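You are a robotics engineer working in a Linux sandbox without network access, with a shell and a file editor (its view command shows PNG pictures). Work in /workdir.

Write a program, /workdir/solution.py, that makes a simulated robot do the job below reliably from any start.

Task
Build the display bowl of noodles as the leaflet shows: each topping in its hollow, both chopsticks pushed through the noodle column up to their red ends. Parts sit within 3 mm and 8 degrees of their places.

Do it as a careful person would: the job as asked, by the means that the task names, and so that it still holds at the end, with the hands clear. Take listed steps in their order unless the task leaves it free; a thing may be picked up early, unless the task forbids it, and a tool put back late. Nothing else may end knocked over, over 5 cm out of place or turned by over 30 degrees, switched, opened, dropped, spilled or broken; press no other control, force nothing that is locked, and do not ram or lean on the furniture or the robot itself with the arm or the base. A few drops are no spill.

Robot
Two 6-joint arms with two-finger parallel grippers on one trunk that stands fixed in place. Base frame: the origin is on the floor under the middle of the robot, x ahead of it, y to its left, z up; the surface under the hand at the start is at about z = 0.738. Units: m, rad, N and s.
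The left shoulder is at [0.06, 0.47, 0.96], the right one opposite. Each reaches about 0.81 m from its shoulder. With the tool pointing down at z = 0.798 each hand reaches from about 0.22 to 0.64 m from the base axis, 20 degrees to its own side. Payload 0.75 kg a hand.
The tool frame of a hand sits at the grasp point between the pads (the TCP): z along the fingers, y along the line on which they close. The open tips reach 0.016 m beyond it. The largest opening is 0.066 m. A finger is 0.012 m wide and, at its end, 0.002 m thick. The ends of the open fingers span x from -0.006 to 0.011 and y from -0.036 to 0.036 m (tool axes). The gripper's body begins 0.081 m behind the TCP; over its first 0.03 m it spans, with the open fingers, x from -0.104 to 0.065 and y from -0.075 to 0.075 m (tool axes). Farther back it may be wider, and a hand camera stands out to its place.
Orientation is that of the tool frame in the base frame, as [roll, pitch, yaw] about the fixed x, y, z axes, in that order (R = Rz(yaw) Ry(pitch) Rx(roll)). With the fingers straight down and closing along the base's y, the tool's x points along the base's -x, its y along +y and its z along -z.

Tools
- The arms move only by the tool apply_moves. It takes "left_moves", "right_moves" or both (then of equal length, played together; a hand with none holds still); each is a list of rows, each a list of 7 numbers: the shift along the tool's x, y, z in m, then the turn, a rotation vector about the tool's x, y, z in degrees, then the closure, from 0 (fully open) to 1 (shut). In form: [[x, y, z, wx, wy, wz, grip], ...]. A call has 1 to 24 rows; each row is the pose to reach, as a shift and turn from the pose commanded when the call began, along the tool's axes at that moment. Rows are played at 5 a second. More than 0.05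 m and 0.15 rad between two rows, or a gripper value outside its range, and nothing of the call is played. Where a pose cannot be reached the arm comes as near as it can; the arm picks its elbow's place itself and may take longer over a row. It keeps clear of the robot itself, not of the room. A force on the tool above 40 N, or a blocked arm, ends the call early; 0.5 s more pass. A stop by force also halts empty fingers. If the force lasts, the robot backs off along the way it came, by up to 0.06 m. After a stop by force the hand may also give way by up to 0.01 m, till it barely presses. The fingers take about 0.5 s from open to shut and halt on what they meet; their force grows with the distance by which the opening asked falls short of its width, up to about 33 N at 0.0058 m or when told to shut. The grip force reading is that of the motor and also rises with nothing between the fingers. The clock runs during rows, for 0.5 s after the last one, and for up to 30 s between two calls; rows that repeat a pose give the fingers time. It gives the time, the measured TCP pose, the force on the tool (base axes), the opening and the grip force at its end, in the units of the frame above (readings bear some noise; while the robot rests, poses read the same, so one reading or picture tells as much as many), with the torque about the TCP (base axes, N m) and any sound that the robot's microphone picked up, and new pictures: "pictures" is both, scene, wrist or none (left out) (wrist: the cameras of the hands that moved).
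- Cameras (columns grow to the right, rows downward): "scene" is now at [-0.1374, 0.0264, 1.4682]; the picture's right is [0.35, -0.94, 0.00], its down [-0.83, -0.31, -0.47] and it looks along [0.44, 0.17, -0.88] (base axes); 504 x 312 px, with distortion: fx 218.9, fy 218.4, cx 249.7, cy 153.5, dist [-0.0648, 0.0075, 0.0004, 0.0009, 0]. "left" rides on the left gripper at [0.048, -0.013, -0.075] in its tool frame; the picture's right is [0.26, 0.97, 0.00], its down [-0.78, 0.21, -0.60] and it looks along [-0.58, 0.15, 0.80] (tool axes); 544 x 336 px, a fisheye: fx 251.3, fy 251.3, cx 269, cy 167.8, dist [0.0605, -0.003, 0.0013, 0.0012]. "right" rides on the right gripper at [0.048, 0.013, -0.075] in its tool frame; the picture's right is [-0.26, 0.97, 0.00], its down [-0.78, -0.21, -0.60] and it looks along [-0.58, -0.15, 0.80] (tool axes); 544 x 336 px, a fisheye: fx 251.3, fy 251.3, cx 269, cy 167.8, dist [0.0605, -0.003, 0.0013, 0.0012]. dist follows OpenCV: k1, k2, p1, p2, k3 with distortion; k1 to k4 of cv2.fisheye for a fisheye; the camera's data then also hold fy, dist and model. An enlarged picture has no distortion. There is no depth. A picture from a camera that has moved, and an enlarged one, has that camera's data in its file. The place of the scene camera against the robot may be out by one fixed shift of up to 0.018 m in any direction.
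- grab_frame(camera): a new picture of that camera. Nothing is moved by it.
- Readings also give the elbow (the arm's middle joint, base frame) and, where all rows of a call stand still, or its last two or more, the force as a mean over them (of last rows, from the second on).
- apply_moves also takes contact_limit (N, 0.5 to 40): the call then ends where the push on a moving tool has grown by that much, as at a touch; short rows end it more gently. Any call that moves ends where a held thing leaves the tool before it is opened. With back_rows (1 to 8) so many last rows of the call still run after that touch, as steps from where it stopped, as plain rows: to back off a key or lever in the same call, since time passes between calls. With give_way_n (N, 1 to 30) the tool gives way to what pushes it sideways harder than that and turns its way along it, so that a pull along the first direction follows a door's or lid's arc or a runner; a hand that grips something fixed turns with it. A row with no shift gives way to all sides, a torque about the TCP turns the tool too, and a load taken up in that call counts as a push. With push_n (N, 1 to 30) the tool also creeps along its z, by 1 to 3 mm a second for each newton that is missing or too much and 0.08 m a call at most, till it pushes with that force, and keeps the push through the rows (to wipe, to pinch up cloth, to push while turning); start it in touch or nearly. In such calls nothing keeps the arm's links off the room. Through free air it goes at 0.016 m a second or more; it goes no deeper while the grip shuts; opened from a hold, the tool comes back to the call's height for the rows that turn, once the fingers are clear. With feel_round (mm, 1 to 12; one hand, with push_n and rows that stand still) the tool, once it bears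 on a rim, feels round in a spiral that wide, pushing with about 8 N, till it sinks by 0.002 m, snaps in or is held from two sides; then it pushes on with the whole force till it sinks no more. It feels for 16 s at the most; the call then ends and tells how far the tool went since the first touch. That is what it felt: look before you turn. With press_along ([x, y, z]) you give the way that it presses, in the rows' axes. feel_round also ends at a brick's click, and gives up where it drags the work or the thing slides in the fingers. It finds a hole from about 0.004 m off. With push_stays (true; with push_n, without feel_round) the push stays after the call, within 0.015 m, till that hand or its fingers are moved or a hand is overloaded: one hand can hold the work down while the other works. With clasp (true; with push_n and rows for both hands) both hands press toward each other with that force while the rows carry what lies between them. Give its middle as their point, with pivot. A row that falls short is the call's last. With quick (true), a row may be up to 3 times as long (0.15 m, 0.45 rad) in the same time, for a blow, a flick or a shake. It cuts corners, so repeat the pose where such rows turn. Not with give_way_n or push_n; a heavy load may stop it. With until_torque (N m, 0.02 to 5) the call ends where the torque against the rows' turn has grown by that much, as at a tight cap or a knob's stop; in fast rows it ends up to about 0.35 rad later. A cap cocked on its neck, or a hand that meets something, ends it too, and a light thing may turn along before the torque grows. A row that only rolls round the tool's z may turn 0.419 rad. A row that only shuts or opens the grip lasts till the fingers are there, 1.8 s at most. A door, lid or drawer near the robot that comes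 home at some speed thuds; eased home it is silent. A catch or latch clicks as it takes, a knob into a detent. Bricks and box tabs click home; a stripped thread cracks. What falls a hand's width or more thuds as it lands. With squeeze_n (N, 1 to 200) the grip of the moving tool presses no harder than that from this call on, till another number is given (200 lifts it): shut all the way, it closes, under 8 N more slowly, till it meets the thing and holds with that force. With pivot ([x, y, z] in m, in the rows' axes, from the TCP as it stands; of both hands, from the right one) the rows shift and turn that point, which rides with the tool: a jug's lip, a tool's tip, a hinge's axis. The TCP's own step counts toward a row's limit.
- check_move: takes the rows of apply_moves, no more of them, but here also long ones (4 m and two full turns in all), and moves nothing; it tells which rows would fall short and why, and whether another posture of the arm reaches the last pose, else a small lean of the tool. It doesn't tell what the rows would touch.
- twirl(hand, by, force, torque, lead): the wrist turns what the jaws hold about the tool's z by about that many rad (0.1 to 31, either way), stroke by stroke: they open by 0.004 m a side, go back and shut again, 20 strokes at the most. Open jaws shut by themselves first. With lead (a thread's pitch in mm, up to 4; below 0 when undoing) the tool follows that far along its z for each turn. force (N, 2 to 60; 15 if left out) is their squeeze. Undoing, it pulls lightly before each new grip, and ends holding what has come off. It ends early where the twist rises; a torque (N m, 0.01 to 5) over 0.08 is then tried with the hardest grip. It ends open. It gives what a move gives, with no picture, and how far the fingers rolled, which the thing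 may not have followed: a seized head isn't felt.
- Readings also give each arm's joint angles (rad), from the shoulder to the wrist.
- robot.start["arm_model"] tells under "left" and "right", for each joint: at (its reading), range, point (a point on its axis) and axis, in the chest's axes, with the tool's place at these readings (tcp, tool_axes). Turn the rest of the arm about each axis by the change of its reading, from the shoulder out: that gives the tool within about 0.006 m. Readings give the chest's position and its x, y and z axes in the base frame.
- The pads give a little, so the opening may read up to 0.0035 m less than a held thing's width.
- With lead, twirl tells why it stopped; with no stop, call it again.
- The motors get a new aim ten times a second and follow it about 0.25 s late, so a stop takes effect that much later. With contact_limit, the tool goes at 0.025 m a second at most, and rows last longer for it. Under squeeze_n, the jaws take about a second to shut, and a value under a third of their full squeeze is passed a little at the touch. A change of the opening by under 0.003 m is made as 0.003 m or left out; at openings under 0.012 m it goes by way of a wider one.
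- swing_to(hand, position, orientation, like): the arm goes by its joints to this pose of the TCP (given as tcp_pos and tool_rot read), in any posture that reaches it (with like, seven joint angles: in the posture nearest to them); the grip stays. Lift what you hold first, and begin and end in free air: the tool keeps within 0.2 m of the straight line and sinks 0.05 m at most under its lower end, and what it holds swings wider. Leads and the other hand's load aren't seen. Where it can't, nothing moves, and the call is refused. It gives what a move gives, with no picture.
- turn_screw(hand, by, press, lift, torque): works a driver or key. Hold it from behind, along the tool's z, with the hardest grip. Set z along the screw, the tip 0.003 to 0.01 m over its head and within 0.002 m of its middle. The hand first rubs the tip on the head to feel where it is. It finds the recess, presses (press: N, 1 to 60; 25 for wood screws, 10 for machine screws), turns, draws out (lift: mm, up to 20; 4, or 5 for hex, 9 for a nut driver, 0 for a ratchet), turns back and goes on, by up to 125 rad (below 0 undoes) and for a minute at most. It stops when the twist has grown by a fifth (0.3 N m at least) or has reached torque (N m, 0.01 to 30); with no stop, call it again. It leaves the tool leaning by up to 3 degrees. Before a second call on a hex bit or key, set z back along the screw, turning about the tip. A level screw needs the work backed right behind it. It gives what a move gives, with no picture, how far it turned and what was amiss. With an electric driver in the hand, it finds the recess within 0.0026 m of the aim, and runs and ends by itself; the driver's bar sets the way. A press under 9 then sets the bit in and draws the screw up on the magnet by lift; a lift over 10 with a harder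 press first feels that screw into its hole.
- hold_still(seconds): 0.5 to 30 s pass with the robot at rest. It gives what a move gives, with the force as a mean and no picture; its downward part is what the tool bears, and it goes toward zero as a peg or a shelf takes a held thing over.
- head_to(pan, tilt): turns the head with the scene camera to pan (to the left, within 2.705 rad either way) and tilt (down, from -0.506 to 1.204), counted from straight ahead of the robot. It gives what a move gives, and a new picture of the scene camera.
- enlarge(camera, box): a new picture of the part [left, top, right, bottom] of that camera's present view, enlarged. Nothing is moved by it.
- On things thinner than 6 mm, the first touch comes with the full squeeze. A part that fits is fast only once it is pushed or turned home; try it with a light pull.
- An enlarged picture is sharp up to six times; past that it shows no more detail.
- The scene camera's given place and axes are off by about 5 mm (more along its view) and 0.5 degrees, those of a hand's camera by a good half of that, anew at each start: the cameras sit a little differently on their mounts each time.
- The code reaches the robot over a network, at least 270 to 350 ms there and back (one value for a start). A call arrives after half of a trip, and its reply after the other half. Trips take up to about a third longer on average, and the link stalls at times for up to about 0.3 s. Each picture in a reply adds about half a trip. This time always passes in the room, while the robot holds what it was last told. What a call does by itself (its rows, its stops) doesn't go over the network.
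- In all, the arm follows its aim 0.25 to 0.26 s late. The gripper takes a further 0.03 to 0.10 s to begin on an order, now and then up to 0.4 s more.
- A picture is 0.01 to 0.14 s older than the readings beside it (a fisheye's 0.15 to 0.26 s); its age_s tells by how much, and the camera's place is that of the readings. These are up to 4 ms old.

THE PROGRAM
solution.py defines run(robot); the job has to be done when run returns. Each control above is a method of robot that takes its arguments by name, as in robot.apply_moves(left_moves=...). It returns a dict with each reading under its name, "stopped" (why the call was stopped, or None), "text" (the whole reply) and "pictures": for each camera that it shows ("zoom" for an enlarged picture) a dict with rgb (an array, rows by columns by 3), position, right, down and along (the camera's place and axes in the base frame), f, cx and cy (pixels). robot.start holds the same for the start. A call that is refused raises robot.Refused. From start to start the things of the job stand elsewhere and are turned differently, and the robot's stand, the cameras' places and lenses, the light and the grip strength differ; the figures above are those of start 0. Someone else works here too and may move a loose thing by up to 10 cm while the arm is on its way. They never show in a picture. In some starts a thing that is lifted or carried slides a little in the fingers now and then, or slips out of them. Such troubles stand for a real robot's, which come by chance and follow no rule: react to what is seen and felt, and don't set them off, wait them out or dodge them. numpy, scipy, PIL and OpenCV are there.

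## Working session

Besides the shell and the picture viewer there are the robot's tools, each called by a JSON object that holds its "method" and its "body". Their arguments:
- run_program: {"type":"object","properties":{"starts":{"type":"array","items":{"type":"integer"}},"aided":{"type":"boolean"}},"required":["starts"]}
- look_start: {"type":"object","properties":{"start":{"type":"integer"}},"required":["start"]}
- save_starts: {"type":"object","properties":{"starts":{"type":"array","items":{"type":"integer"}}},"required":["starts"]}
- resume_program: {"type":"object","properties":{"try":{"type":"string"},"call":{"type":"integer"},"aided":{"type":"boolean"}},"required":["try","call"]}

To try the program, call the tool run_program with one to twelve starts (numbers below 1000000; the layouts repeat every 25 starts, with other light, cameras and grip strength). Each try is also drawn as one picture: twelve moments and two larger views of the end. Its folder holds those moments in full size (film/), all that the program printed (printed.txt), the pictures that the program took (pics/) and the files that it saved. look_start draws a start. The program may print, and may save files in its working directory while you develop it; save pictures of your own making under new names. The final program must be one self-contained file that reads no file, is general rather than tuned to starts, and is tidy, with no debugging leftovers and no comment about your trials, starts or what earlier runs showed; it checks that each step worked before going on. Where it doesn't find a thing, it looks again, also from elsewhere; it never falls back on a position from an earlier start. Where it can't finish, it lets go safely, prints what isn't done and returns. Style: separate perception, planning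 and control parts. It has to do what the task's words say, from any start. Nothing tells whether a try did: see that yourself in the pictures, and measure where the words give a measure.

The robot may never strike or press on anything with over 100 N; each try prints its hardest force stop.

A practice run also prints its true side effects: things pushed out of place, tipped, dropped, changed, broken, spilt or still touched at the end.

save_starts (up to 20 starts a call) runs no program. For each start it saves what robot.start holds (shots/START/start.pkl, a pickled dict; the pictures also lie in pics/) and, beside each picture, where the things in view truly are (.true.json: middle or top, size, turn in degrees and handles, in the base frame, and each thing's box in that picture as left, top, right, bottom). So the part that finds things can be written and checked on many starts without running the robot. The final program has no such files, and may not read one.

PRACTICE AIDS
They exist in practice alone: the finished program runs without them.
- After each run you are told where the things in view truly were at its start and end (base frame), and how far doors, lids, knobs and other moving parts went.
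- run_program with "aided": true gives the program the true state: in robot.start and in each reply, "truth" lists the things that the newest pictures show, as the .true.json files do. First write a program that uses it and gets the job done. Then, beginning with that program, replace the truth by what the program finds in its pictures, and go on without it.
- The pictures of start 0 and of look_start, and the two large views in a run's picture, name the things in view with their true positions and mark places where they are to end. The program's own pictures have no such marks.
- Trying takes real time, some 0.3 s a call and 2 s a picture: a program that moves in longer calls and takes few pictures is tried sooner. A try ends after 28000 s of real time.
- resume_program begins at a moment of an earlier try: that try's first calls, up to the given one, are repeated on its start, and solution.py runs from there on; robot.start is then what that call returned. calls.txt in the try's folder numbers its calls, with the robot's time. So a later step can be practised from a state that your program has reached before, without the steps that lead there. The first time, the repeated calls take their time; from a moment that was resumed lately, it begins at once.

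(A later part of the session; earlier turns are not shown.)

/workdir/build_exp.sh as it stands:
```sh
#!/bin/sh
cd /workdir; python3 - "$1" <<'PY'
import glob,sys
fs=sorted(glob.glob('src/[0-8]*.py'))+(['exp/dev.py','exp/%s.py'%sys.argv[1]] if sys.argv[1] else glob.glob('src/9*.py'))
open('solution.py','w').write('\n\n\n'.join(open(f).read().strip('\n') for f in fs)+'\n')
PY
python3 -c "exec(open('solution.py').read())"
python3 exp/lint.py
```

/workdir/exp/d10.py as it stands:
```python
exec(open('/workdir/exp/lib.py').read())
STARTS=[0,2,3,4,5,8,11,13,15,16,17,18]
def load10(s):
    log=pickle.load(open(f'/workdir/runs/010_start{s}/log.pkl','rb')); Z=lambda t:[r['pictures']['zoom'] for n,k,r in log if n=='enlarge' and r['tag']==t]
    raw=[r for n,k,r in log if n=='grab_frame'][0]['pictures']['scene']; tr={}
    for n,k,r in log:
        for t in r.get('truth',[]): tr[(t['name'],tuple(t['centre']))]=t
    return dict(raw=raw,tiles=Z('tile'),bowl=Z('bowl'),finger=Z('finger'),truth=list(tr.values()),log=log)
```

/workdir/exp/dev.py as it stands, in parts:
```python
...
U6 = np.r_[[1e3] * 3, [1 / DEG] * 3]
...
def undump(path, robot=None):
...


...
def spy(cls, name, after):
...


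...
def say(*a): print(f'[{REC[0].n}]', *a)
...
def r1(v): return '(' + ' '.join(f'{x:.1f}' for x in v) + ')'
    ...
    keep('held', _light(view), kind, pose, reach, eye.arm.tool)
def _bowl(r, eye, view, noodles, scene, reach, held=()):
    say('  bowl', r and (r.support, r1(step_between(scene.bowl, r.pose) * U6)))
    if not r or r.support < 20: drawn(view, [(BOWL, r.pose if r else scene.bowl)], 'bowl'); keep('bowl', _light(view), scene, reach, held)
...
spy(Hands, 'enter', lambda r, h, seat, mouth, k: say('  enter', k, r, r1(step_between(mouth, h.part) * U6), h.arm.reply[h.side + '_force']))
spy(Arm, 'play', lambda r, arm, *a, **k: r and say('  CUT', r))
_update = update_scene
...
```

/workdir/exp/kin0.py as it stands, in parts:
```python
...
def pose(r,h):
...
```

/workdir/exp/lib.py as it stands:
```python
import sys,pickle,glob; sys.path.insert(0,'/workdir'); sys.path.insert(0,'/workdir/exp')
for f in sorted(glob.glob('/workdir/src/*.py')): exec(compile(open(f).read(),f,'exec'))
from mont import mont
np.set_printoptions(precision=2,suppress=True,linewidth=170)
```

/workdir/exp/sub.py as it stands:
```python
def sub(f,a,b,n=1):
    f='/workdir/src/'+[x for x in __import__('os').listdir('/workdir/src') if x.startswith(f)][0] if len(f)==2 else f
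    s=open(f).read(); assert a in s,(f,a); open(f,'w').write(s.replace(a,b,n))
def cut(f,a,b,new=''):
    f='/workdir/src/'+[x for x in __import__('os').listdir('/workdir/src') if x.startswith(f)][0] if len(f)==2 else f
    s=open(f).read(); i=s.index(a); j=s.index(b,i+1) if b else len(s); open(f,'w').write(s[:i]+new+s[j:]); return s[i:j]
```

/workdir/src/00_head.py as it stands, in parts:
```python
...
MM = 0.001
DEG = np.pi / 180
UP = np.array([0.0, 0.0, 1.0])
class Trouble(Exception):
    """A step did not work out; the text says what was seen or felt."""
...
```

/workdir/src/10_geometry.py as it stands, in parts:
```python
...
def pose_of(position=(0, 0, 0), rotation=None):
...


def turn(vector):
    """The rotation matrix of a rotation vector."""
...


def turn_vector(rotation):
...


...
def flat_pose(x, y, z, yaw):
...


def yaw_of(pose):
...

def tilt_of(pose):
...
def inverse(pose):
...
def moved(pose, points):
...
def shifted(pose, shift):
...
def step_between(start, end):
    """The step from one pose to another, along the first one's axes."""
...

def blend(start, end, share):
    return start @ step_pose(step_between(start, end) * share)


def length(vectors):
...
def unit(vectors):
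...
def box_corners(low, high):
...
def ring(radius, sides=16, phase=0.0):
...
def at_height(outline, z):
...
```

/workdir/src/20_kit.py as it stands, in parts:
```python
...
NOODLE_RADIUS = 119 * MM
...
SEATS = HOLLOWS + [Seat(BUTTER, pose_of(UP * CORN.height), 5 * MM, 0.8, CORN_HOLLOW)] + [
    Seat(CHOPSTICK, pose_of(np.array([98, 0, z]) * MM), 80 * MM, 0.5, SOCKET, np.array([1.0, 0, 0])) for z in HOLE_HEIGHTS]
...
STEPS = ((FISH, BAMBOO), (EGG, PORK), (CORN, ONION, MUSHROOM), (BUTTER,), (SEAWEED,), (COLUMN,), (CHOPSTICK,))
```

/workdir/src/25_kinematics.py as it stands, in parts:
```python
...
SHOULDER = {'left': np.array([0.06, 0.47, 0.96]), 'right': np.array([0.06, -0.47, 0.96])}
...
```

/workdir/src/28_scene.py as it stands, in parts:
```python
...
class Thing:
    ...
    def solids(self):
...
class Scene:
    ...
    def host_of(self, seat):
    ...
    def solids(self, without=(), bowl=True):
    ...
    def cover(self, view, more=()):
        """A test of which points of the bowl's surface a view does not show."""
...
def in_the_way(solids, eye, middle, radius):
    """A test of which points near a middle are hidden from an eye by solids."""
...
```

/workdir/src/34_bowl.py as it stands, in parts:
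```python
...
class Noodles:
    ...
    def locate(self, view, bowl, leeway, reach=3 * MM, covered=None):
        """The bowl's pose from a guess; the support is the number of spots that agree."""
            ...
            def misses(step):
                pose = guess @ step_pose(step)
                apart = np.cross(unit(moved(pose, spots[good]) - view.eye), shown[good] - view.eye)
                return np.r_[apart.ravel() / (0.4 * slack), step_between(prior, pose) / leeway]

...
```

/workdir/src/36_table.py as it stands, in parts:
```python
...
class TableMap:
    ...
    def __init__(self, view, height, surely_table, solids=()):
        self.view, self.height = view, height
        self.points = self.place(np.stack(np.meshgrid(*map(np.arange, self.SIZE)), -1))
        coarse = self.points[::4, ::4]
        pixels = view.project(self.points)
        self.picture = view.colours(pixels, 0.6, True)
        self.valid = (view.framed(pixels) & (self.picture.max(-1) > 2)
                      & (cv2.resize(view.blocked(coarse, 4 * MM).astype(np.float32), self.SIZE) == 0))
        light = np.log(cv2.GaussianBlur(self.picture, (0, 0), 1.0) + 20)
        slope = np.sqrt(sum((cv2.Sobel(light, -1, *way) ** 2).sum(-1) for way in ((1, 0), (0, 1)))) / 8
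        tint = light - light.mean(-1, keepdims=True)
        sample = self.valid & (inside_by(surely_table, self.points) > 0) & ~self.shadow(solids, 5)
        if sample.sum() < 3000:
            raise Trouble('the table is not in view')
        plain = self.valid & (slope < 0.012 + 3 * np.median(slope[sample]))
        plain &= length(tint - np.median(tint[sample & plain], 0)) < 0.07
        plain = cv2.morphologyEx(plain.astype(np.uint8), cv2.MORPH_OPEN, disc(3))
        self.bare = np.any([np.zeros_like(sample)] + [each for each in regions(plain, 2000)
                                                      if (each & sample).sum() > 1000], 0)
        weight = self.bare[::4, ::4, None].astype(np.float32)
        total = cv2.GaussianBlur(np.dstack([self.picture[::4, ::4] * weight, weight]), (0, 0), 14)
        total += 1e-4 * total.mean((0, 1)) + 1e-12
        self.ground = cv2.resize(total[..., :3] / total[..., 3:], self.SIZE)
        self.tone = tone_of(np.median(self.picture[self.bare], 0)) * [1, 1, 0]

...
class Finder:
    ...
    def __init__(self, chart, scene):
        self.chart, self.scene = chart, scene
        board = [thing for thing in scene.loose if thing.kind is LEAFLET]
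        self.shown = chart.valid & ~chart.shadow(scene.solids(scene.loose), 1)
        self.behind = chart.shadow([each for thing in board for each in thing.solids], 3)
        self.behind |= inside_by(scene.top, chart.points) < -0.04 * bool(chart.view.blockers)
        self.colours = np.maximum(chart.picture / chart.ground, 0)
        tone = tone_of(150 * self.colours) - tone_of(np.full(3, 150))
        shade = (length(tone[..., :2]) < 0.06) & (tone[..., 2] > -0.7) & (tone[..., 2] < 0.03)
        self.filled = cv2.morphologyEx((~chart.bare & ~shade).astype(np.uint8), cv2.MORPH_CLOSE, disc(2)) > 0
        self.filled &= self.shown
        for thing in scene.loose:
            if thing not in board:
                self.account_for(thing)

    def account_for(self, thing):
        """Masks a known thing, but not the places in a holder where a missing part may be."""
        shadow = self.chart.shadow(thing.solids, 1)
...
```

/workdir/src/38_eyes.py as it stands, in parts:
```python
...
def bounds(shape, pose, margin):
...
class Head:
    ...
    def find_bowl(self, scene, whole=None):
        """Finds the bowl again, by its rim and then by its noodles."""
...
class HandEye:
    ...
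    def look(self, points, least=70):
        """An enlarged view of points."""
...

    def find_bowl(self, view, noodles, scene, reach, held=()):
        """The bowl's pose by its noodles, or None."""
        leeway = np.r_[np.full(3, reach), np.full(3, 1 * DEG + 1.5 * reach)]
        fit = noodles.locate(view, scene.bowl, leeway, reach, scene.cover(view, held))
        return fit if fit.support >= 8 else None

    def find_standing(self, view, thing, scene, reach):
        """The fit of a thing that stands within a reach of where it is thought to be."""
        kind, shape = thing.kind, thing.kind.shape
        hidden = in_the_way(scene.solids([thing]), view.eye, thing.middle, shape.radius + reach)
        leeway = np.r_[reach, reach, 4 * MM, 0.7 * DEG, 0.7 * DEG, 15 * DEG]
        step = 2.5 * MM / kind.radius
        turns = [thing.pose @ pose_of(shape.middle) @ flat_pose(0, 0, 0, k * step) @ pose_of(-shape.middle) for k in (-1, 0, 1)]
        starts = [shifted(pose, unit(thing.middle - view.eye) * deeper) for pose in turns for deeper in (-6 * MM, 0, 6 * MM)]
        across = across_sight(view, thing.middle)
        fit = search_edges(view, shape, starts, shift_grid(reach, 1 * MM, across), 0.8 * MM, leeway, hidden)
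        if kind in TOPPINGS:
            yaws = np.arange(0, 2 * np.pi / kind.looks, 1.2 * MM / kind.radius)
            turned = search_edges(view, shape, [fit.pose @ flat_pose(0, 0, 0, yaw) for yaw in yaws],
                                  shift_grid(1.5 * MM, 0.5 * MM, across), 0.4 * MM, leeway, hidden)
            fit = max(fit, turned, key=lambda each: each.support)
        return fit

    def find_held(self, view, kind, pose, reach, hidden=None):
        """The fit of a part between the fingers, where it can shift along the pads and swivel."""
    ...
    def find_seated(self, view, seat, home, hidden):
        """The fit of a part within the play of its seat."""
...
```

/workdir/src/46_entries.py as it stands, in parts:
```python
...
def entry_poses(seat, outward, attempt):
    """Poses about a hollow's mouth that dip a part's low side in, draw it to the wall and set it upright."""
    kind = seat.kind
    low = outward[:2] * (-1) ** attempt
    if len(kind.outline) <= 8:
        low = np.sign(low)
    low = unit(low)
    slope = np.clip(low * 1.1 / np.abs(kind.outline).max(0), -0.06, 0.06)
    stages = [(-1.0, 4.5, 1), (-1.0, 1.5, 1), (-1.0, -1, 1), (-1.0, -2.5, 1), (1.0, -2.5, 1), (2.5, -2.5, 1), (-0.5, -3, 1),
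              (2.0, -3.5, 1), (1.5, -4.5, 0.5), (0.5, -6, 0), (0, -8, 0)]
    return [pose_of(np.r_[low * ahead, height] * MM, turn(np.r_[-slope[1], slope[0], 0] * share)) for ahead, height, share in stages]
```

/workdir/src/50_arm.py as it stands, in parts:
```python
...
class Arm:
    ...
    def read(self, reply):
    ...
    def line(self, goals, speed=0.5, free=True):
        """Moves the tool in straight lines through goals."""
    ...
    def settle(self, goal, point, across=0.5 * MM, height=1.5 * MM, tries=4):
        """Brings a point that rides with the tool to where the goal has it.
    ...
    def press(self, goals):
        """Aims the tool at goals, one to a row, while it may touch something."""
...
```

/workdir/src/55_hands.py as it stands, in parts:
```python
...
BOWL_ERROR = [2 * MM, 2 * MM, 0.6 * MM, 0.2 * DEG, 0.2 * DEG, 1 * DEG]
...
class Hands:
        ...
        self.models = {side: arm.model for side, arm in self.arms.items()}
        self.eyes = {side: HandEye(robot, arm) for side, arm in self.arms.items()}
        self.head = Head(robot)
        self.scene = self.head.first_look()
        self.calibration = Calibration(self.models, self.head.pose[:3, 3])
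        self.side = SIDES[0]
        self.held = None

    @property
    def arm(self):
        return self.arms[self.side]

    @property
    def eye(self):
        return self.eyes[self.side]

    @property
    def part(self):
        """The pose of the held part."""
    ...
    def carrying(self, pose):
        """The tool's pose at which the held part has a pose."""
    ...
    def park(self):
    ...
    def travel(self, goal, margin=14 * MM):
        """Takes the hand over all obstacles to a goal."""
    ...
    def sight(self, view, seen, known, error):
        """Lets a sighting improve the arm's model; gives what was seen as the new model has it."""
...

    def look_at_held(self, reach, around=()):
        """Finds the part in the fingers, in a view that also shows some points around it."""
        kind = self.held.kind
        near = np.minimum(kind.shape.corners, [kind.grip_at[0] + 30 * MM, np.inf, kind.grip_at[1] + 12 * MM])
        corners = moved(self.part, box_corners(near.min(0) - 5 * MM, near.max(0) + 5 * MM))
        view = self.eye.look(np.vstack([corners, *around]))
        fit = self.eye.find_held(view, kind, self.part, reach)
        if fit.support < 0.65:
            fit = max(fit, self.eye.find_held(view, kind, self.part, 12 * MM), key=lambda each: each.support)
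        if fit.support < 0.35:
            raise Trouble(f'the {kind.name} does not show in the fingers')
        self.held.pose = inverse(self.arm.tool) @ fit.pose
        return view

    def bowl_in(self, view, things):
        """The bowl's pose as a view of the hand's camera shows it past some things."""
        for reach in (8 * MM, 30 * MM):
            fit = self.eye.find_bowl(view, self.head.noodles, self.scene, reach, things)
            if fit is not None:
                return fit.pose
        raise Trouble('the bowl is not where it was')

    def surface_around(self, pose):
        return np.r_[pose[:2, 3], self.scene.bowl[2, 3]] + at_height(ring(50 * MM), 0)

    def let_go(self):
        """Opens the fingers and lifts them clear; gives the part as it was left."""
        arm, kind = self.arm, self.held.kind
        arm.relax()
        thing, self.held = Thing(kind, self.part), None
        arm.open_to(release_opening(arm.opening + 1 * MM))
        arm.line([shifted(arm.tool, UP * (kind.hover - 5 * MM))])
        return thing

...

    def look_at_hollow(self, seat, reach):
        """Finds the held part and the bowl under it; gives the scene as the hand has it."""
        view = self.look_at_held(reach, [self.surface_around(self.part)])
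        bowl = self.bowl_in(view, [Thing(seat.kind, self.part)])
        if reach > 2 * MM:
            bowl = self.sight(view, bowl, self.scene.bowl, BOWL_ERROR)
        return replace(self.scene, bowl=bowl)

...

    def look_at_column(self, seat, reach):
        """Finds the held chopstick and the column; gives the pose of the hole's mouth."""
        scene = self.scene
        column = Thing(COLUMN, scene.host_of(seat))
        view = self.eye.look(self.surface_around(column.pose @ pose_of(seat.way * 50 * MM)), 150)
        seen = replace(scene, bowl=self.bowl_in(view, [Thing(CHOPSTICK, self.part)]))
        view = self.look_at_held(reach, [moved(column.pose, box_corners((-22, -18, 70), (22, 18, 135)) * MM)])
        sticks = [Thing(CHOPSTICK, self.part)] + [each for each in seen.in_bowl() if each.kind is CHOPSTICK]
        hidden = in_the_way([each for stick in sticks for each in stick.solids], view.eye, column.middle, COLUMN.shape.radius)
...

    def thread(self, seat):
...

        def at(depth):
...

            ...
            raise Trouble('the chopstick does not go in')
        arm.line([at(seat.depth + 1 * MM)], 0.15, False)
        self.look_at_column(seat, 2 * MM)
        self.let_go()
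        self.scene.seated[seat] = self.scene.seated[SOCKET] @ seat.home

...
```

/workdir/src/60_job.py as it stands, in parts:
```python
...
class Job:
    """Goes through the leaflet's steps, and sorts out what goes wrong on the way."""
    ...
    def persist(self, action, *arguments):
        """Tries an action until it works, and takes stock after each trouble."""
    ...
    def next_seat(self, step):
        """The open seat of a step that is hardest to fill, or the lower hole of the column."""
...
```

View /tmp/a.png

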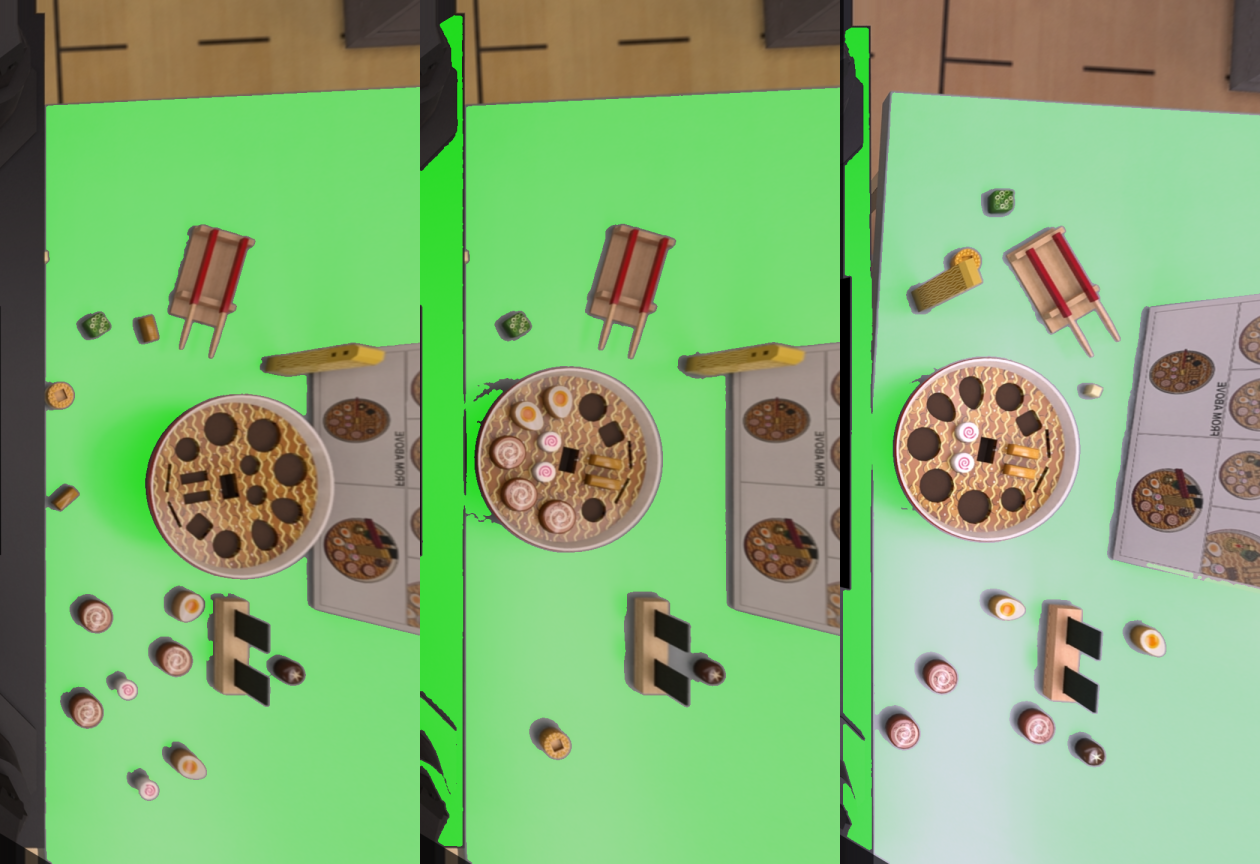

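```bash
cd /workdir && cat src/27_calibration.py src/26_hand.py src/44_strokes.py; cat exp/t_s20.py; cat exp/mock.py | head -80
```

```text
@dataclass
class Sighting:
    """A thing's pose as a hand's camera saw it, and its pose as the head saw it."""
    side: str
    joints: np.ndarray
    in_camera: np.ndarray
    pose: np.ndarray
    error: np.ndarray


class ArmModel:
    """Where a hand truly is at given joint readings.

    The errors are those of the readings, of the sag under the arm's weight, and of the
    hand's seat on the wrist.
    """
    LEEWAY = np.r_[np.full(3, 1.5 * DEG), np.full(3, 3 * DEG), np.full(6, 0.03), np.full(3, 3 * MM), np.full(3, 0.6 * DEG)]

    def __init__(self, side, mount):
        self.side, self.mount = side, mount
        self.adjust(np.eye(4), np.zeros(len(self.LEEWAY)))

    def adjust(self, base, errors):
        self.base, self.offsets, self.sag, self.seat = base, errors[:6], errors[6:12], step_pose(errors[12:])

    def tool(self, joints):
        true = joints + self.offsets + self.sag * weight_levers(self.side, joints)
        return self.base @ forward(self.side, true) @ self.seat

    def camera(self, joints):
        return self.tool(joints) @ self.mount

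    def joints(self, tool):
        joints = backward(self.side, inverse(self.base) @ tool @ inverse(self.seat)) - self.offsets
        return wrap(joints - self.sag * weight_levers(self.side, joints))


class Calibration:
    """Fits the models of both arms, and their place under the head, to all sightings so far."""
    LEEWAY = np.r_[np.full(3, 12 * MM), np.full(3, 0.6 * DEG), ArmModel.LEEWAY, ArmModel.LEEWAY]

    def __init__(self, models, head):
        self.models, self.head = models, pose_of(head)
        self.sightings = []
        self.values = np.zeros(len(self.LEEWAY))

    def apply(self, values):
        errors = values * self.LEEWAY
        base = self.head @ step_pose(errors[:6]) @ inverse(self.head)
        for side, part in zip(SIDES, np.split(errors[6:], 2)):
            self.models[side].adjust(base, part)

    def misses(self, values):
        self.apply(values)
        misses = [values]
        for side in SIDES:
            own = [(each.joints, each.in_camera, each.pose, each.error) for each in self.sightings if each.side == side]
            if own:
                joints, in_camera, pose, error = map(np.array, zip(*own))
                apart = inverse(pose) @ self.models[side].camera(joints) @ in_camera
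                misses.append((np.c_[apart[:, :3, 3], turn_vector(apart)] / error).ravel())
        return np.concatenate(misses)

    def add(self, sighting):
        self.sightings.append(sighting)
        self.values = least_squares(self.misses, self.values, loss='soft_l1', f_scale=2.0, max_nfev=25).x
        self.apply(self.values)
FULL_OPENING = 66 * MM
PAD = np.array([0.0, 0.0, 14.5 * MM])
FINGER_SECTIONS = ((16, -5, 5, 0, 0.7), (-14, -16.3, 10.6, 3.3, 15.4), (-56, -29, 25, 8, 29), (-81, -29, 25, 8, 29))


def finger(sign, opening, sections=FINGER_SECTIONS):
    """A finger in the tool frame, from its sections: z, the span of x, and the span of y."""
    return Hull(np.array([[x, sign * (y + opening / MM / 2), z] for z, *xs, inner, outer in sections
                          for x in xs for y in (inner, outer)]) * MM)


def fingers(opening):
    return [finger(sign, opening, FINGER_SECTIONS[k:k + n]) for sign in (1, -1) for k, n in ((0, 2), (1, 3))]


def hand_body(side):
    """The gripper's body, its camera, its bracket and the wrist, in the tool frame."""
    low, high = sorted((-2 * MIRROR[side], 28 * MIRROR[side]))
    return [box((-42, -77, -118), (34, 77, -79)), box((28, low, -104), (64, high, -74)),
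            box((-120, -26, -148), (-30, 26, -100)), box((-34, -34, -240), (34, 34, -116))]


# ======================================================================================
# Planning: drawing the bowl by its rim to where both hands reach into it
# ======================================================================================

HANDY_SPOT = np.array([0.35, 0.03])
HANDY_YAW = -82 * DEG
RIM_GRIP = np.array([131 * MM, 0.0, 6 * MM])
RIM_WIDTH = 8 * MM
RIM_OPENING = 26 * MM
PIVOT_BEHIND = 26 * MM


@dataclass
class Stroke:
    """The poses that the bowl passes while a hand holds it, and that hand's pose in the bowl's frame."""
    side: str
    tool: np.ndarray
    poses: np.ndarray


def in_bowls_way(scene, goal):
    """The loose things that lie in the bowl's way to a goal, or too near to it there."""
    way = np.linspace(scene.bowl[:2, 3], goal, 8)
    return [thing for thing in scene.loose if thing.distance(way).min() < BOWL_RADIUS + 5 * MM
            or thing.distance(goal) < BOWL_RADIUS + 40 * MM]


def bowl_goal(scene):
    """The spot nearest to the handiest one where the bowl stands safely and clear of the holders."""
    spots = HANDY_SPOT + shift_grid(0.2, 5 * MM, np.eye(2))
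    room = np.min([inside_by(scene.top, spots) - 85 * MM] + [
        thing.distance(spots) - BOWL_RADIUS - 25 * MM for thing in scene.loose if not thing.kind.stands_free], 0)
    return spots[(length(spots - HANDY_SPOT) - 10 * np.minimum(room, 0)).argmin()]


def bowl_misses(poses, goal):
    """How far poses of the bowl are from a goal; under 1 is near enough."""
    yaws = np.arctan2(poses[..., 1, 0], poses[..., 0, 0])
    return np.hypot(length(poses[..., :2, 3] - goal) / (20 * MM), wrap(yaws - HANDY_YAW) / (22 * DEG))


def stroke_poses(bowl, grips, turns, pulls):
    """The bowl's poses along strokes. Held at its rim, it follows like a cart on two wheels."""
    turned = turns[:, None] * np.linspace(0, 1, 9)
    toward = heading(yaw_of(bowl) + grips[:, None] + turned)
    rolled = np.cumsum(np.pad(toward[:, 1:] + toward[:, :-1], ((0, 0), (1, 0), (0, 0))), 1) / 16
    poses = np.tile(bowl, turned.shape + (1, 1))
    poses[..., :3, :3] = about(2, yaw_of(bowl) + turned)
    return shifted(poses, pulls[:, None, None] * rolled + PIVOT_BEHIND * (toward - toward[:, :1]))


def bowl_room(scene, spots):
    """How far the bowl at spots is from the table's edge and from touching anything."""
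    rooms = [inside_by(scene.top, spots) - 60 * MM]
    for thing in scene.loose:
        height = (thing.corners[:, 2].max() - scene.table) / MM
        rooms.append(thing.distance(spots) - np.interp(height + 10, *BOWL_PROFILE.T[::-1]) * MM)
    return np.min(rooms, 0)


def next_stroke(scene, models, goal):
    """The stroke that brings the bowl nearest to a goal, or None where none brings it nearer."""
    grips, turns, pulls = np.array(list(itertools.product(
        np.arange(0, 360, 12) * DEG, np.arange(-100, 101, 10) * DEG, np.arange(-45, 166, 15) * MM))).T
    poses = stroke_poses(scene.bowl, grips, turns, pulls)
    room = bowl_room(scene, poses[..., :2, 3])
    gains = bowl_misses(scene.bowl, goal) - bowl_misses(poses[:, -1], goal) + np.minimum(pulls, 0) / (60 * MM)
    useful = (gains > 0.25) & (room.min(1) >= np.minimum(room[:, 0], 15 * MM) - 1e-6)
    grips, poses, gains = grips[useful], poses[useful], gains[useful]
    around = np.tile(np.eye(4), (len(grips), 1, 1))
    around[:, :3, :3] = about(2, grips)
    relief, best, most = table_relief(scene, 10 * MM, bowl=False), None, -np.inf
    own = Relief([each for thing in scene.in_bowl() for each in thing.solids], scene.table, scene.bowl[:3, 3], 0.3, 2 * MM, 4 * MM)
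    for side, half_turn, pitch in itertools.product(SIDES, (-0.5 * np.pi, 0.5 * np.pi), (0, -25 * DEG, 25 * DEG)):
        model = models[side]
        hold = pose_of(RIM_GRIP + UP * 3 * MM * abs(np.sin(pitch)), about(2, half_turn) @ about(1, np.pi + pitch))
        holds = around @ hold @ pose_of(-PAD)
        tools = poses[:, ::2] @ holds[:, None]
        smooth = np.abs(np.diff(model.joints(tools), axis=1)).max((1, 2), initial=0) < 1
        merits = np.where(smooth, gains - 0.5 * posture_costs(model, tools).max(1), -np.inf)
        points = np.vstack([hand_points(side, round(RIM_OPENING / MM)), fingertip_points(round(RIM_OPENING / MM))])
        for index in np.argsort(-merits)[:200]:
            if merits[index] > most and max(relief.lift(tools[index], points).max(), own.lift(tools[index, 0], points)) < 0:
                best, most = Stroke(side, holds[index], poses[index]), merits[index]
    return best
exec(open('/workdir/exp/d10.py').read()); import time
M=pickle.load(open('exp/mos.pkl','rb')); ims=[]
def kind_of(n): return next((k for k in KINDS if k.name.split()[0] in n),None)
V='-v' in sys.argv; _r=Finder.refined
def rf(s,k,st):
    r=_r(s,k,st)
    if V and k.name.startswith(sys.argv[-1]): print('   ',k.name,round(r[0],2),r[1].pose[:2,3]*1e3,round(yaw_of(r[1].pose)/DEG),s.filled[s.chart.shadow(r[1].solids)].mean())
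    return r
Finder.refined=rf
for s in [int(a) for a in sys.argv[1:] if a.isdigit()] or M:
    d=M[s]; v=View(d['pic'],d['pose']); zt=d['bowl'][2,3]-SURFACE_HEIGHT; t0=time.time(); m=TableMap(v,zt,rectangle(0.3,0.7)+[0.47,d['bowl'][1,3]])
    sc=Scene(zt,d['bowl'],m.outline(m.bare),m.tone)
    f=search_edges(View(d['raw'],d['pose']),LEAFLET.shape,[flat_pose(0.78,d['bowl'][1,3],zt,a*DEG) for a in range(-20,21,4)],shift_grid(0.24,0.008,np.eye(3)[:2]),5*MM,np.r_[.02,.02,.001,.002,.002,.1]); sc.loose.append(Thing(LEAFLET,f.pose))
    Finder(m,sc).find(); bad=[]
    for t in d['truth']:
        k=kind_of(t['name']); e=min([length(x.middle[:2]-t['centre'][:2]) for x in sc.loose if x.kind is k]+[1])
        if k and e>0.005: bad.append((k.name,t['centre'][:2],round(e*1e3)))
    print(s,round(time.time()-t0),'missing',[k.name for k in TONES if sc.missing(k)],'bad',bad,'gone',[t.kind.name for t in sc.loose[1:] if m.shows_gone(t)],[t.pose[:2,3] for t in sc.loose if t.kind is RACK])
# kinematic mock: real head pictures of a survey log, stubbed wrist perception (crash test only)
import os,sys; os.makedirs('/tmp/mock',exist_ok=True); os.system('rm -f /tmp/mock/*'); os.chdir('/tmp/mock')
exec(open('/workdir/exp/lib.py').read())
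S=int(sys.argv[1]); log=pickle.load(open(f'/workdir/runs/010_start{S}/log.pkl','rb'))
def pics(tag): return [list(e[2]['pictures'].values())[0] for e in log if tag in (e[2].get('tag'),e[-1] if isinstance(e[-1],str) else 0) and e[2].get('pictures')]
class Mock:
    class Refused(Exception): pass
    def __init__(s): s.start=log[0][2]; s.T={}; s.w={h:.066 for h in SIDES}; s.t=0; s.width=0; s.M=mosaic(View(pics('raw')[-1]),pics('tile'))
    def rep(s,**k):
        r=dict(stopped=None,time=round(s.t),**k)
        for h,T in s.T.items(): r.update({h+'_tcp_pos':T[:3,3],h+'_tool_rot':Rotation.from_matrix(T[:3,:3]).as_euler('xyz'),h+'_gripper_width':s.w[h],h+'_force':[0,0,0]})
        return r
    def swing_to(s,hand,position,orientation): s.T[hand]=pose_of(position,Rotation.from_euler('xyz',orientation).as_matrix()); return s.rep()
    def head_to(s,**k): return s.rep()
    hold_still=check_move=head_to
    def grab_frame(s,camera): return s.rep(pictures={camera:pics('raw')[-1]})
    def enlarge(s,camera,box):
        if camera!='scene': return s.rep(pictures={'zoom':pics('finger')[0]})
        w=View(pics('raw')[-1]); r=w.rays(np.reshape(box,(2,2)).astype(float)); r=r[:,:2]/r[:,2:]; f=504/(r[1,0]-r[0,0]); c=-r[0]*f
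        g=np.stack(np.meshgrid(np.arange(504),np.arange(313)),-1); p={k:v for k,v in pics('raw')[-1].items() if k in('position','right','down','along')}
        return s.rep(pictures={'zoom':dict(p,rgb=s.M.colours((g-c)/f*s.M.focal+s.M.centre).clip(0,255).astype(np.uint8),f=f,cx=c[0],cy=c[1])})
    def apply_moves(s,pictures=None,**k):
        for h in SIDES:
            if h+'_moves' in k:
                R=np.array(k[h+'_moves']); assert len(R)<=24 and np.isfinite(R).all(); P=[np.eye(4)]+[step_pose(r[:6]*[1,1,1,DEG,DEG,DEG]) for r in R]
                D=np.array([step_between(a,b) for a,b in zip(P,P[1:])]); assert length(D[:,:3]).max()<.05 and length(D[:,3:]).max()<.15
                s.T[h]=s.T[h]@P[-1]; s.w[h]=s.width if R[-1,6]==1 else .066*(1-R[-1,6]); s.t+=.85+.2*len(R)
        return s.rep()
lag=lambda side,j,w:0*j
def stub(n,f):
    old=getattr(HandEye,n); cnt=[0]
    def new(*a,**k):
        cnt[0]+=1
        if cnt[0]%7==1: old(*a,**k)
        return f(*a,**k)
    setattr(HandEye,n,new)
stub('find_fingers',lambda e:True); stub('find_bowl',lambda e,v,n,sc,*a:Fit(sc.bowl,50,np.eye(6))); stub('find_standing',lambda e,v,t,*a,**k:Fit(t.pose,.9,np.eye(6)))
stub('find_held',lambda e,v,k,p,*a:Fit(p,.9,np.eye(6)*1e-8)); stub('find_seated',lambda e,v,s,p,*a:Fit(p,.9,np.eye(6)))
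Head.find_bowl=lambda *a:None; Hands.inspect=lambda *a:None
m=Mock(); exec(open('/workdir/exp/dev.py').read()); exec(open('/workdir/exp/%s.py'%(sys.argv[2:]+['x4'])[0]).read())
before(Hands,'pick',lambda h,t:setattr(m,'width',t.hold.width-.001)); before(Hands,'drag',lambda h,t:setattr(m,'width',.008))
snap=keep=drawn=lambda *a:None
run(m); os.system('tail -25 trace.txt | cut -c1-200')
```

```bash
cd /workdir && cat > /tmp/e.py <<'E'
exec(open('/workdir/exp/sub.py').read())
sub('36',"""        plain &= length(tint - np.median(tint[sample & plain], 0)) < 0.07
""","""        plain &= light[..., 1] > np.median(light[sample & plain, 1]) - 0.45
        plain &= length(tint - np.median(tint[sample & plain], 0)) < 0.07
""")
sub('36',"""                    self.account_for(thing)
def update""","""                    self.account_for(thing)


def update""")
cut('38',"    def find_bowl(self, view, noodles","    def find_standing",'''    def find_bowl(self, view, noodles, scene, reach, held=(), level=False):
        """The bowl's pose by its noodles, or None; once the arm is known, so are the bowl's height and level."""
        leeway = np.r_[np.full(3, reach), np.full(3, 1 * DEG + 1.5 * reach)]
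        if level:
            leeway[2:5] = 0.8 * MM, 0.3 * DEG, 0.3 * DEG
        fit = noodles.locate(view, scene.bowl, leeway, reach, scene.cover(view, held))
        return fit if fit.support >= 14 else None

''')
cut('55',"    def look_at_held","    def let_go",'''    def look_at_held(self, reach, around=()):
        """Finds the part in the fingers, in a view that also shows some points around it."""
        kind = self.held.kind
        near = np.minimum(kind.shape.corners, [kind.grip_at[0] + 30 * MM, np.inf, kind.grip_at[1] + 12 * MM])
        corners = moved(self.part, box_corners(near.min(0) - 5 * MM, near.max(0) + 5 * MM))
        view = self.eye.look(np.vstack([corners, *around]))
        hidden = in_the_way(self.scene.solids(), view.eye, moved(self.part, kind.shape.middle), kind.shape.radius)
        fit = self.eye.find_held(view, kind, self.part, reach, hidden)
        if fit.support < 0.65:
            fit = max(fit, self.eye.find_held(view, kind, self.part, 12 * MM, hidden), key=lambda each: each.support)
        if fit.support < 0.35:
            raise Trouble(f'the {kind.name} does not show in the fingers')
        self.held.pose = inverse(self.arm.tool) @ fit.pose
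        return view

    def bowl_in(self, view, things):
        """The bowl's pose as a view of the hand's camera, or else a wider one, shows it past some things."""
        fit = self.eye.find_bowl(view, self.head.noodles, self.scene, 3.5 * MM, things, True)
        if fit is None:
            view = self.eye.look(moved(self.scene.bowl, at_height(ring(NOODLE_RADIUS), 0)))
        for reach in (3.5 * MM, 10 * MM, 30 * MM):
            fit = fit or self.eye.find_bowl(view, self.head.noodles, self.scene, reach, things, True)
        if fit is None:
            raise Trouble('the bowl is not where it was')
        return fit.pose

    def surface_around(self, pose):
        return np.r_[pose[:2, 3], self.scene.bowl[2, 3]] + at_height(ring(55 * MM), 0)

''')
cut('55',"    def look_at_hollow","    def look_at_column",'''    def look_at_hollow(self, seat):
        """Finds the held part and the bowl under it; gives the pose of the hollow's mouth."""
        scene = self.scene
        view = self.look_at_held(4 * MM, [self.surface_around(self.part)])
        bowl = self.bowl_in(view, [Thing(seat.kind, self.part)])
        if apart(bowl, scene.bowl, NOODLE_RADIUS) < 3 * MM:
            bowl = self.sight(view, bowl, scene.bowl, BOWL_ERROR)
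        else:
            scene.bowl = flat_pose(*bowl[:2, 3], scene.bowl[2, 3], yaw_of(bowl))
        return replace(scene, bowl=bowl).host_of(seat) @ seat.mouth

    def enter(self, seat, mouth, attempt):
        """Tries to work the held part into a hollow; tells whether it sank."""
        arm = self.arm
        outward = unit((mouth[:3, 3] - SHOULDER[self.side]) * [1, 1, 0]) @ mouth[:3, :3]
        first, *others = [self.carrying(mouth @ pose) for pose in entry_poses(seat, outward, attempt)]
        arm.line([first], 0.3)
        arm.settle(first, self.held.pose[:3, 3], 0.8 * MM, 1.5 * MM, 3)
        arm.press(others)
        sank = (inverse(mouth) @ self.part)[2, 3] < -3 * MM
        if sank and seat.depth > 6 * MM:
            arm.line([self.carrying(mouth @ pose_of(-UP * (seat.depth + 5 * MM)))], 0.1, False)
        return sank

    def insert(self, seat, goal):
        """Puts the held part into its hollow, and lets go once it is seen to be in."""
        turned = inverse(self.scene.host_of(seat) @ seat.home) @ goal
        self.travel(self.carrying(shifted(goal, UP * (seat.depth + 22 * MM))))
        for attempt in range(8):
            mouth = self.look_at_hollow(seat) @ turned
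            if self.enter(seat, mouth, attempt):
                mouth = self.look_at_hollow(seat) @ turned
                if seat.holds(inverse(mouth) @ self.part):
                    self.let_go()
                    return self.confirm(seat, turned)
            self.arm.line([shifted(self.arm.tool, UP * (mouth[2, 3] - self.part[2, 3] + 12 * MM))])
        raise Trouble(f'the {seat.kind.name} does not go in')

    def confirm(self, seat, turned):
        """Looks whether a part sits in its hollow, and notes how it sits or else where it lies."""
        scene = self.scene
        thing = Thing(seat.kind, scene.host_of(seat) @ seat.home @ turned)
        view = self.eye.look(np.vstack([bounds(seat.kind.shape, thing.pose, 5 * MM), self.surface_around(thing.pose)]))
        seen = replace(scene, bowl=self.bowl_in(view, [thing]))
        thing.pose = seen.host_of(seat) @ seat.home @ turned
        fit = self.eye.find_seated(view, seat, thing.pose, in_the_way(seen.solids(), view.eye, thing.middle, seat.kind.shape.radius))
        rival = self.eye.find_standing(view, thing, seen, 10 * MM)
        elsewhere = length((rival.pose - fit.pose)[:3, 3]) > 2.5 * MM
        if fit.support < max(0.45, rival.support - (0.03 if elsewhere else 0.15)):
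            scene.loose.append(Thing(seat.kind, rival.pose))
            raise Trouble(f'the {seat.kind.name} does not sit in its hollow')
        scene.seated[seat] = inverse(seen.bowl) @ fit.pose @ inverse(turned)

''')
sub('55',"""        arm.line([at(seat.depth + 1 * MM)], 0.15, False)
        self.look_at_column(seat, 2 * MM)
        self.let_go()
""","""        beyond = 1 * MM
        for _ in range(4):
            arm.line([at(seat.depth + beyond)], 0.15, False)
            gap = (inverse(self.look_at_column(seat, 4 * MM)) @ self.part)[:3, 3] @ seat.way + seat.depth
            if gap < 1 * MM:
                break
            beyond += min(gap, 4 * MM) + 1 * MM
        self.let_go()
""")
sub('10',"def blend(","""def apart(first, second, radius):
    \"\"\"How far two poses lie apart, for points within a radius of their origin.\"\"\"
    step = step_between(first, second)
    return length(step[:3]) + radius * length(step[3:])


def blend(""")
sub('27',"apart = inverse","off = inverse"); sub('27',"np.c_[apart[:, :3, 3], turn_vector(apart)]","np.c_[off[:, :3, 3], turn_vector(off)]")
sub('34',"apart = np.cross","off = np.cross"); sub('34',"apart.ravel()","off.ravel()")
sub('20',"""    @property
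    def outline(self):
        return moved(self.mouth""","""    def holds(self, pose):
        \"\"\"Whether a part at a pose about the mouth is all the way in.\"\"\"
        miss = pose[:3, 3] + self.depth * self.way
        return length(miss[:2]) < (self.play + 1.2) * MM and miss[2] < 1.8 * MM and tilt_of(pose) < self.rocking + 3 * DEG

    @property
    def outline(self):
        return moved(self.mouth""")
cut('46',"    if len(kind.outline)",None,'''    low = np.sign(low) if len(kind.outline) <= 8 else unit(low)
    slope = np.clip(unit(low) * 1.2 / np.abs(kind.outline).max(0), -0.06, 0.06)
    stages = [(-1.2, 4.5, 1), (-1.2, 1.5, 1), (-1.2, -1, 1), (-1.2, -2.5, 1), (1.0, -2.5, 1), (2.5, -2.5, 1), (-0.5, -3, 1),
              (2.0, -3.5, 1), (1.5, -4.5, 0.5), (0.5, -6, 0), (0, -8, 0)]
    return [pose_of(np.r_[low * ahead, height] * MM, turn(np.r_[-slope[1], slope[0], 0] * share)) for ahead, height, share in stages]
''')
sub('exp/dev.py',"def _bowl(r, eye, view, noodles, scene, reach, held=()):","def _bowl(r, eye, view, noodles, scene, reach, held=(), level=False):")
sub('exp/dev.py',"spy(Arm, 'play'","spy(Seat, 'holds', lambda r, s, p: say('  holds', r, r1(step_between(pose_of(-s.depth * s.way), p) * U6)))\nspy(Hands, 'look_at_column', lambda r, h, s, k: say('  stick', r1(step_between(r, h.part) * U6), 'tip', r1((moved(inverse(r) @ h.part, s.lead) - s.lead) * 1e3), h.arm.reply[h.side + '_force']))\nspy(Arm, 'play'")
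E
python3 /tmp/e.py; cat > exp/x5.py <<'E'
def experiment(robot):
    n, job, more = undump('/workdir/runs/016_start17/snap259.pkl', robot); robot.n = n
    def stop(job): raise SystemError('stop at first trouble')
    Job.take_stock = stop
    for step in STEPS:
        while any(seat.kind in step and seat not in job.scene.seated for seat in SEATS):
            job.persist(job.fill, job.next_seat(step))
    job.hands.park()
E
./build_exp.sh x5; ls runs/016_start17/snap*; timeout 500 python3 exp/t_s20.py
```

```text
runs/016_start17/snap114.pkl
runs/016_start17/snap132.pkl
runs/016_start17/snap150.pkl
runs/016_start17/snap166.pkl
runs/016_start17/snap173.pkl
runs/016_start17/snap185.pkl
runs/016_start17/snap202.pkl
runs/016_start17/snap222.pkl
runs/016_start17/snap240.pkl
runs/016_start17/snap259.pkl
runs/016_start17/snap267.pkl
runs/016_start17/snap359.pkl
runs/016_start17/snap39.pkl
runs/016_start17/snap457.pkl
runs/016_start17/snap54.pkl
runs/016_start17/snap543.pkl
runs/016_start17/snap629.pkl
runs/016_start17/snap68.pkl
runs/016_start17/snap94.pkl
0 12 missing ['butter cube'] bad [('butter cube', [0.213, -0.284], 1000)] gone [] [array([0.53, 0.35])]
2 17 missing [] bad [] gone [] [array([0.64, 0.32])]
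3 13 missing [] bad [('pork slice', [0.403, 0.542], 7), ('fish cake', [0.328, 0.422], 6)] gone [] [array([0.63, 0.29])]
4 15 missing [] bad [] gone [] [array([0.55, 0.37])]
5 9 missing ['bamboo shoot'] bad [('bamboo shoot', [0.223, -0.214], 113)] gone [] [array([0.48, 0.23])]
8 13 missing [] bad [] gone [] [array([0.51, 0.35])]
11 12 missing ['egg half'] bad [('egg half', [0.591, 0.073], 562)] gone [] [array([0.52, 0.28])]
13 16 missing [] bad [] gone [] [array([0.59, 0.09])]
15 12 missing ['butter cube'] bad [('butter cube', [0.461, -0.357], 1000)] gone [] [array([0.52, 0.22])]
16 12 missing [] bad [] gone [] [array([0.53, 0.25])]
17 12 missing [] bad [] gone [] [array([0.53, 0.35])]
18 14 missing [] bad [] gone [] [array([0.57, 0.23])]
```

{"method": "resume_program", "body": {"try": "016_start17", "call": 259, "aided": true}}

```text
start 17: the program ran to its end; ended at 765 s after 119 calls; force stops 0; side effects: model butter is still touched; picture: runs/017_start17/film.png
truly, at the start (base frame, m): red display bowl middle [0.442, 0.088, 0.782], turned -90.0 degrees; plastic pork slice middle [0.325, 0.387, 0.747], turned 66.0 degrees; plastic pork slice middle [0.483, 0.469, 0.747], turned 115.0 degrees; plastic pork slice middle [0.263, 0.477, 0.747], turned -5.0 degrees; plastic egg half middle [0.411, 0.349, 0.748], turned -14.0 degrees; plastic egg half middle [0.667, 0.33, 0.748], turned 52.0 degrees; plastic fish cake middle [0.402, 0.412, 0.747], turned 129.0 degrees; plastic fish cake middle [0.33, 0.526, 0.747], turned 133.0 degrees; plastic mushroom middle [0.57, 0.512, 0.75], turned 150.0 degrees; plastic sweetcorn heap middle [0.369, -0.292, 0.747], turned -7.0 degrees; plastic butter cube middle [0.578, -0.081, 0.747],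 turned 113.0 degrees; plastic spring onion heap middle [0.356, -0.119, 0.747], turned 179.0 degrees; plastic bamboo shoot middle [0.449, -0.094, 0.748], turned 129.0 degrees; plastic bamboo shoot middle [0.252, 0.076, 0.748], turned -32.0 degrees; plastic seaweed sheet middle [0.529, 0.309, 0.777], turned -86.0 degrees; plastic seaweed sheet middle [0.523, 0.388, 0.777], turned -86.0 degrees
truly, at the end (base frame, m): red display bowl middle [0.352, 0.012, 0.782], turned -78.0 degrees; plastic pork slice middle [0.266, 0.004, 0.813], turned 45.0 degrees; plastic pork slice middle [0.341, 0.098, 0.813], turned 3.0 degrees; plastic pork slice middle [0.285, 0.066, 0.813], turned -65.0 degrees; plastic egg half middle [0.339, -0.072, 0.814], turned 81.0 degrees; plastic egg half middle [0.294, -0.051, 0.814], turned 46.0 degrees; plastic fish cake middle [0.327, -0.014, 0.813], turned 85.0 degrees; plastic fish cake middle [0.32, 0.032, 0.813], turned 130.0 degrees; plastic mushroom middle [0.399, 0.088, 0.816], turned 85.0 degrees; plastic sweetcorn heap middle [0.395, -0.065, 0.813], turned 118.0 degrees; plastic butter cube middle [0.395, -0.064, 0.839], turned 118.0 degrees; plastic spring onion heap middle [0.424, -0.026, 0.813], turned -29.0 degrees; plastic bamboo shoot middle [0.405, 0.046, 0.814], turned 12.0 degrees; plastic bamboo shoot middle [0.411, 0.016, 0.814], turned 13.0 degrees; plastic seaweed sheet middle [0.529, 0.309, 0.777], turned -86.0 degrees; plastic seaweed sheet middle [0.523, 0.388, 0.777], turned -86.0 degrees
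Trouble: the butter cube does not show in the fingers; Traceback (most recent call last):; Traceback (most recent call last):;  calls 378 t 764.5 real 345
```

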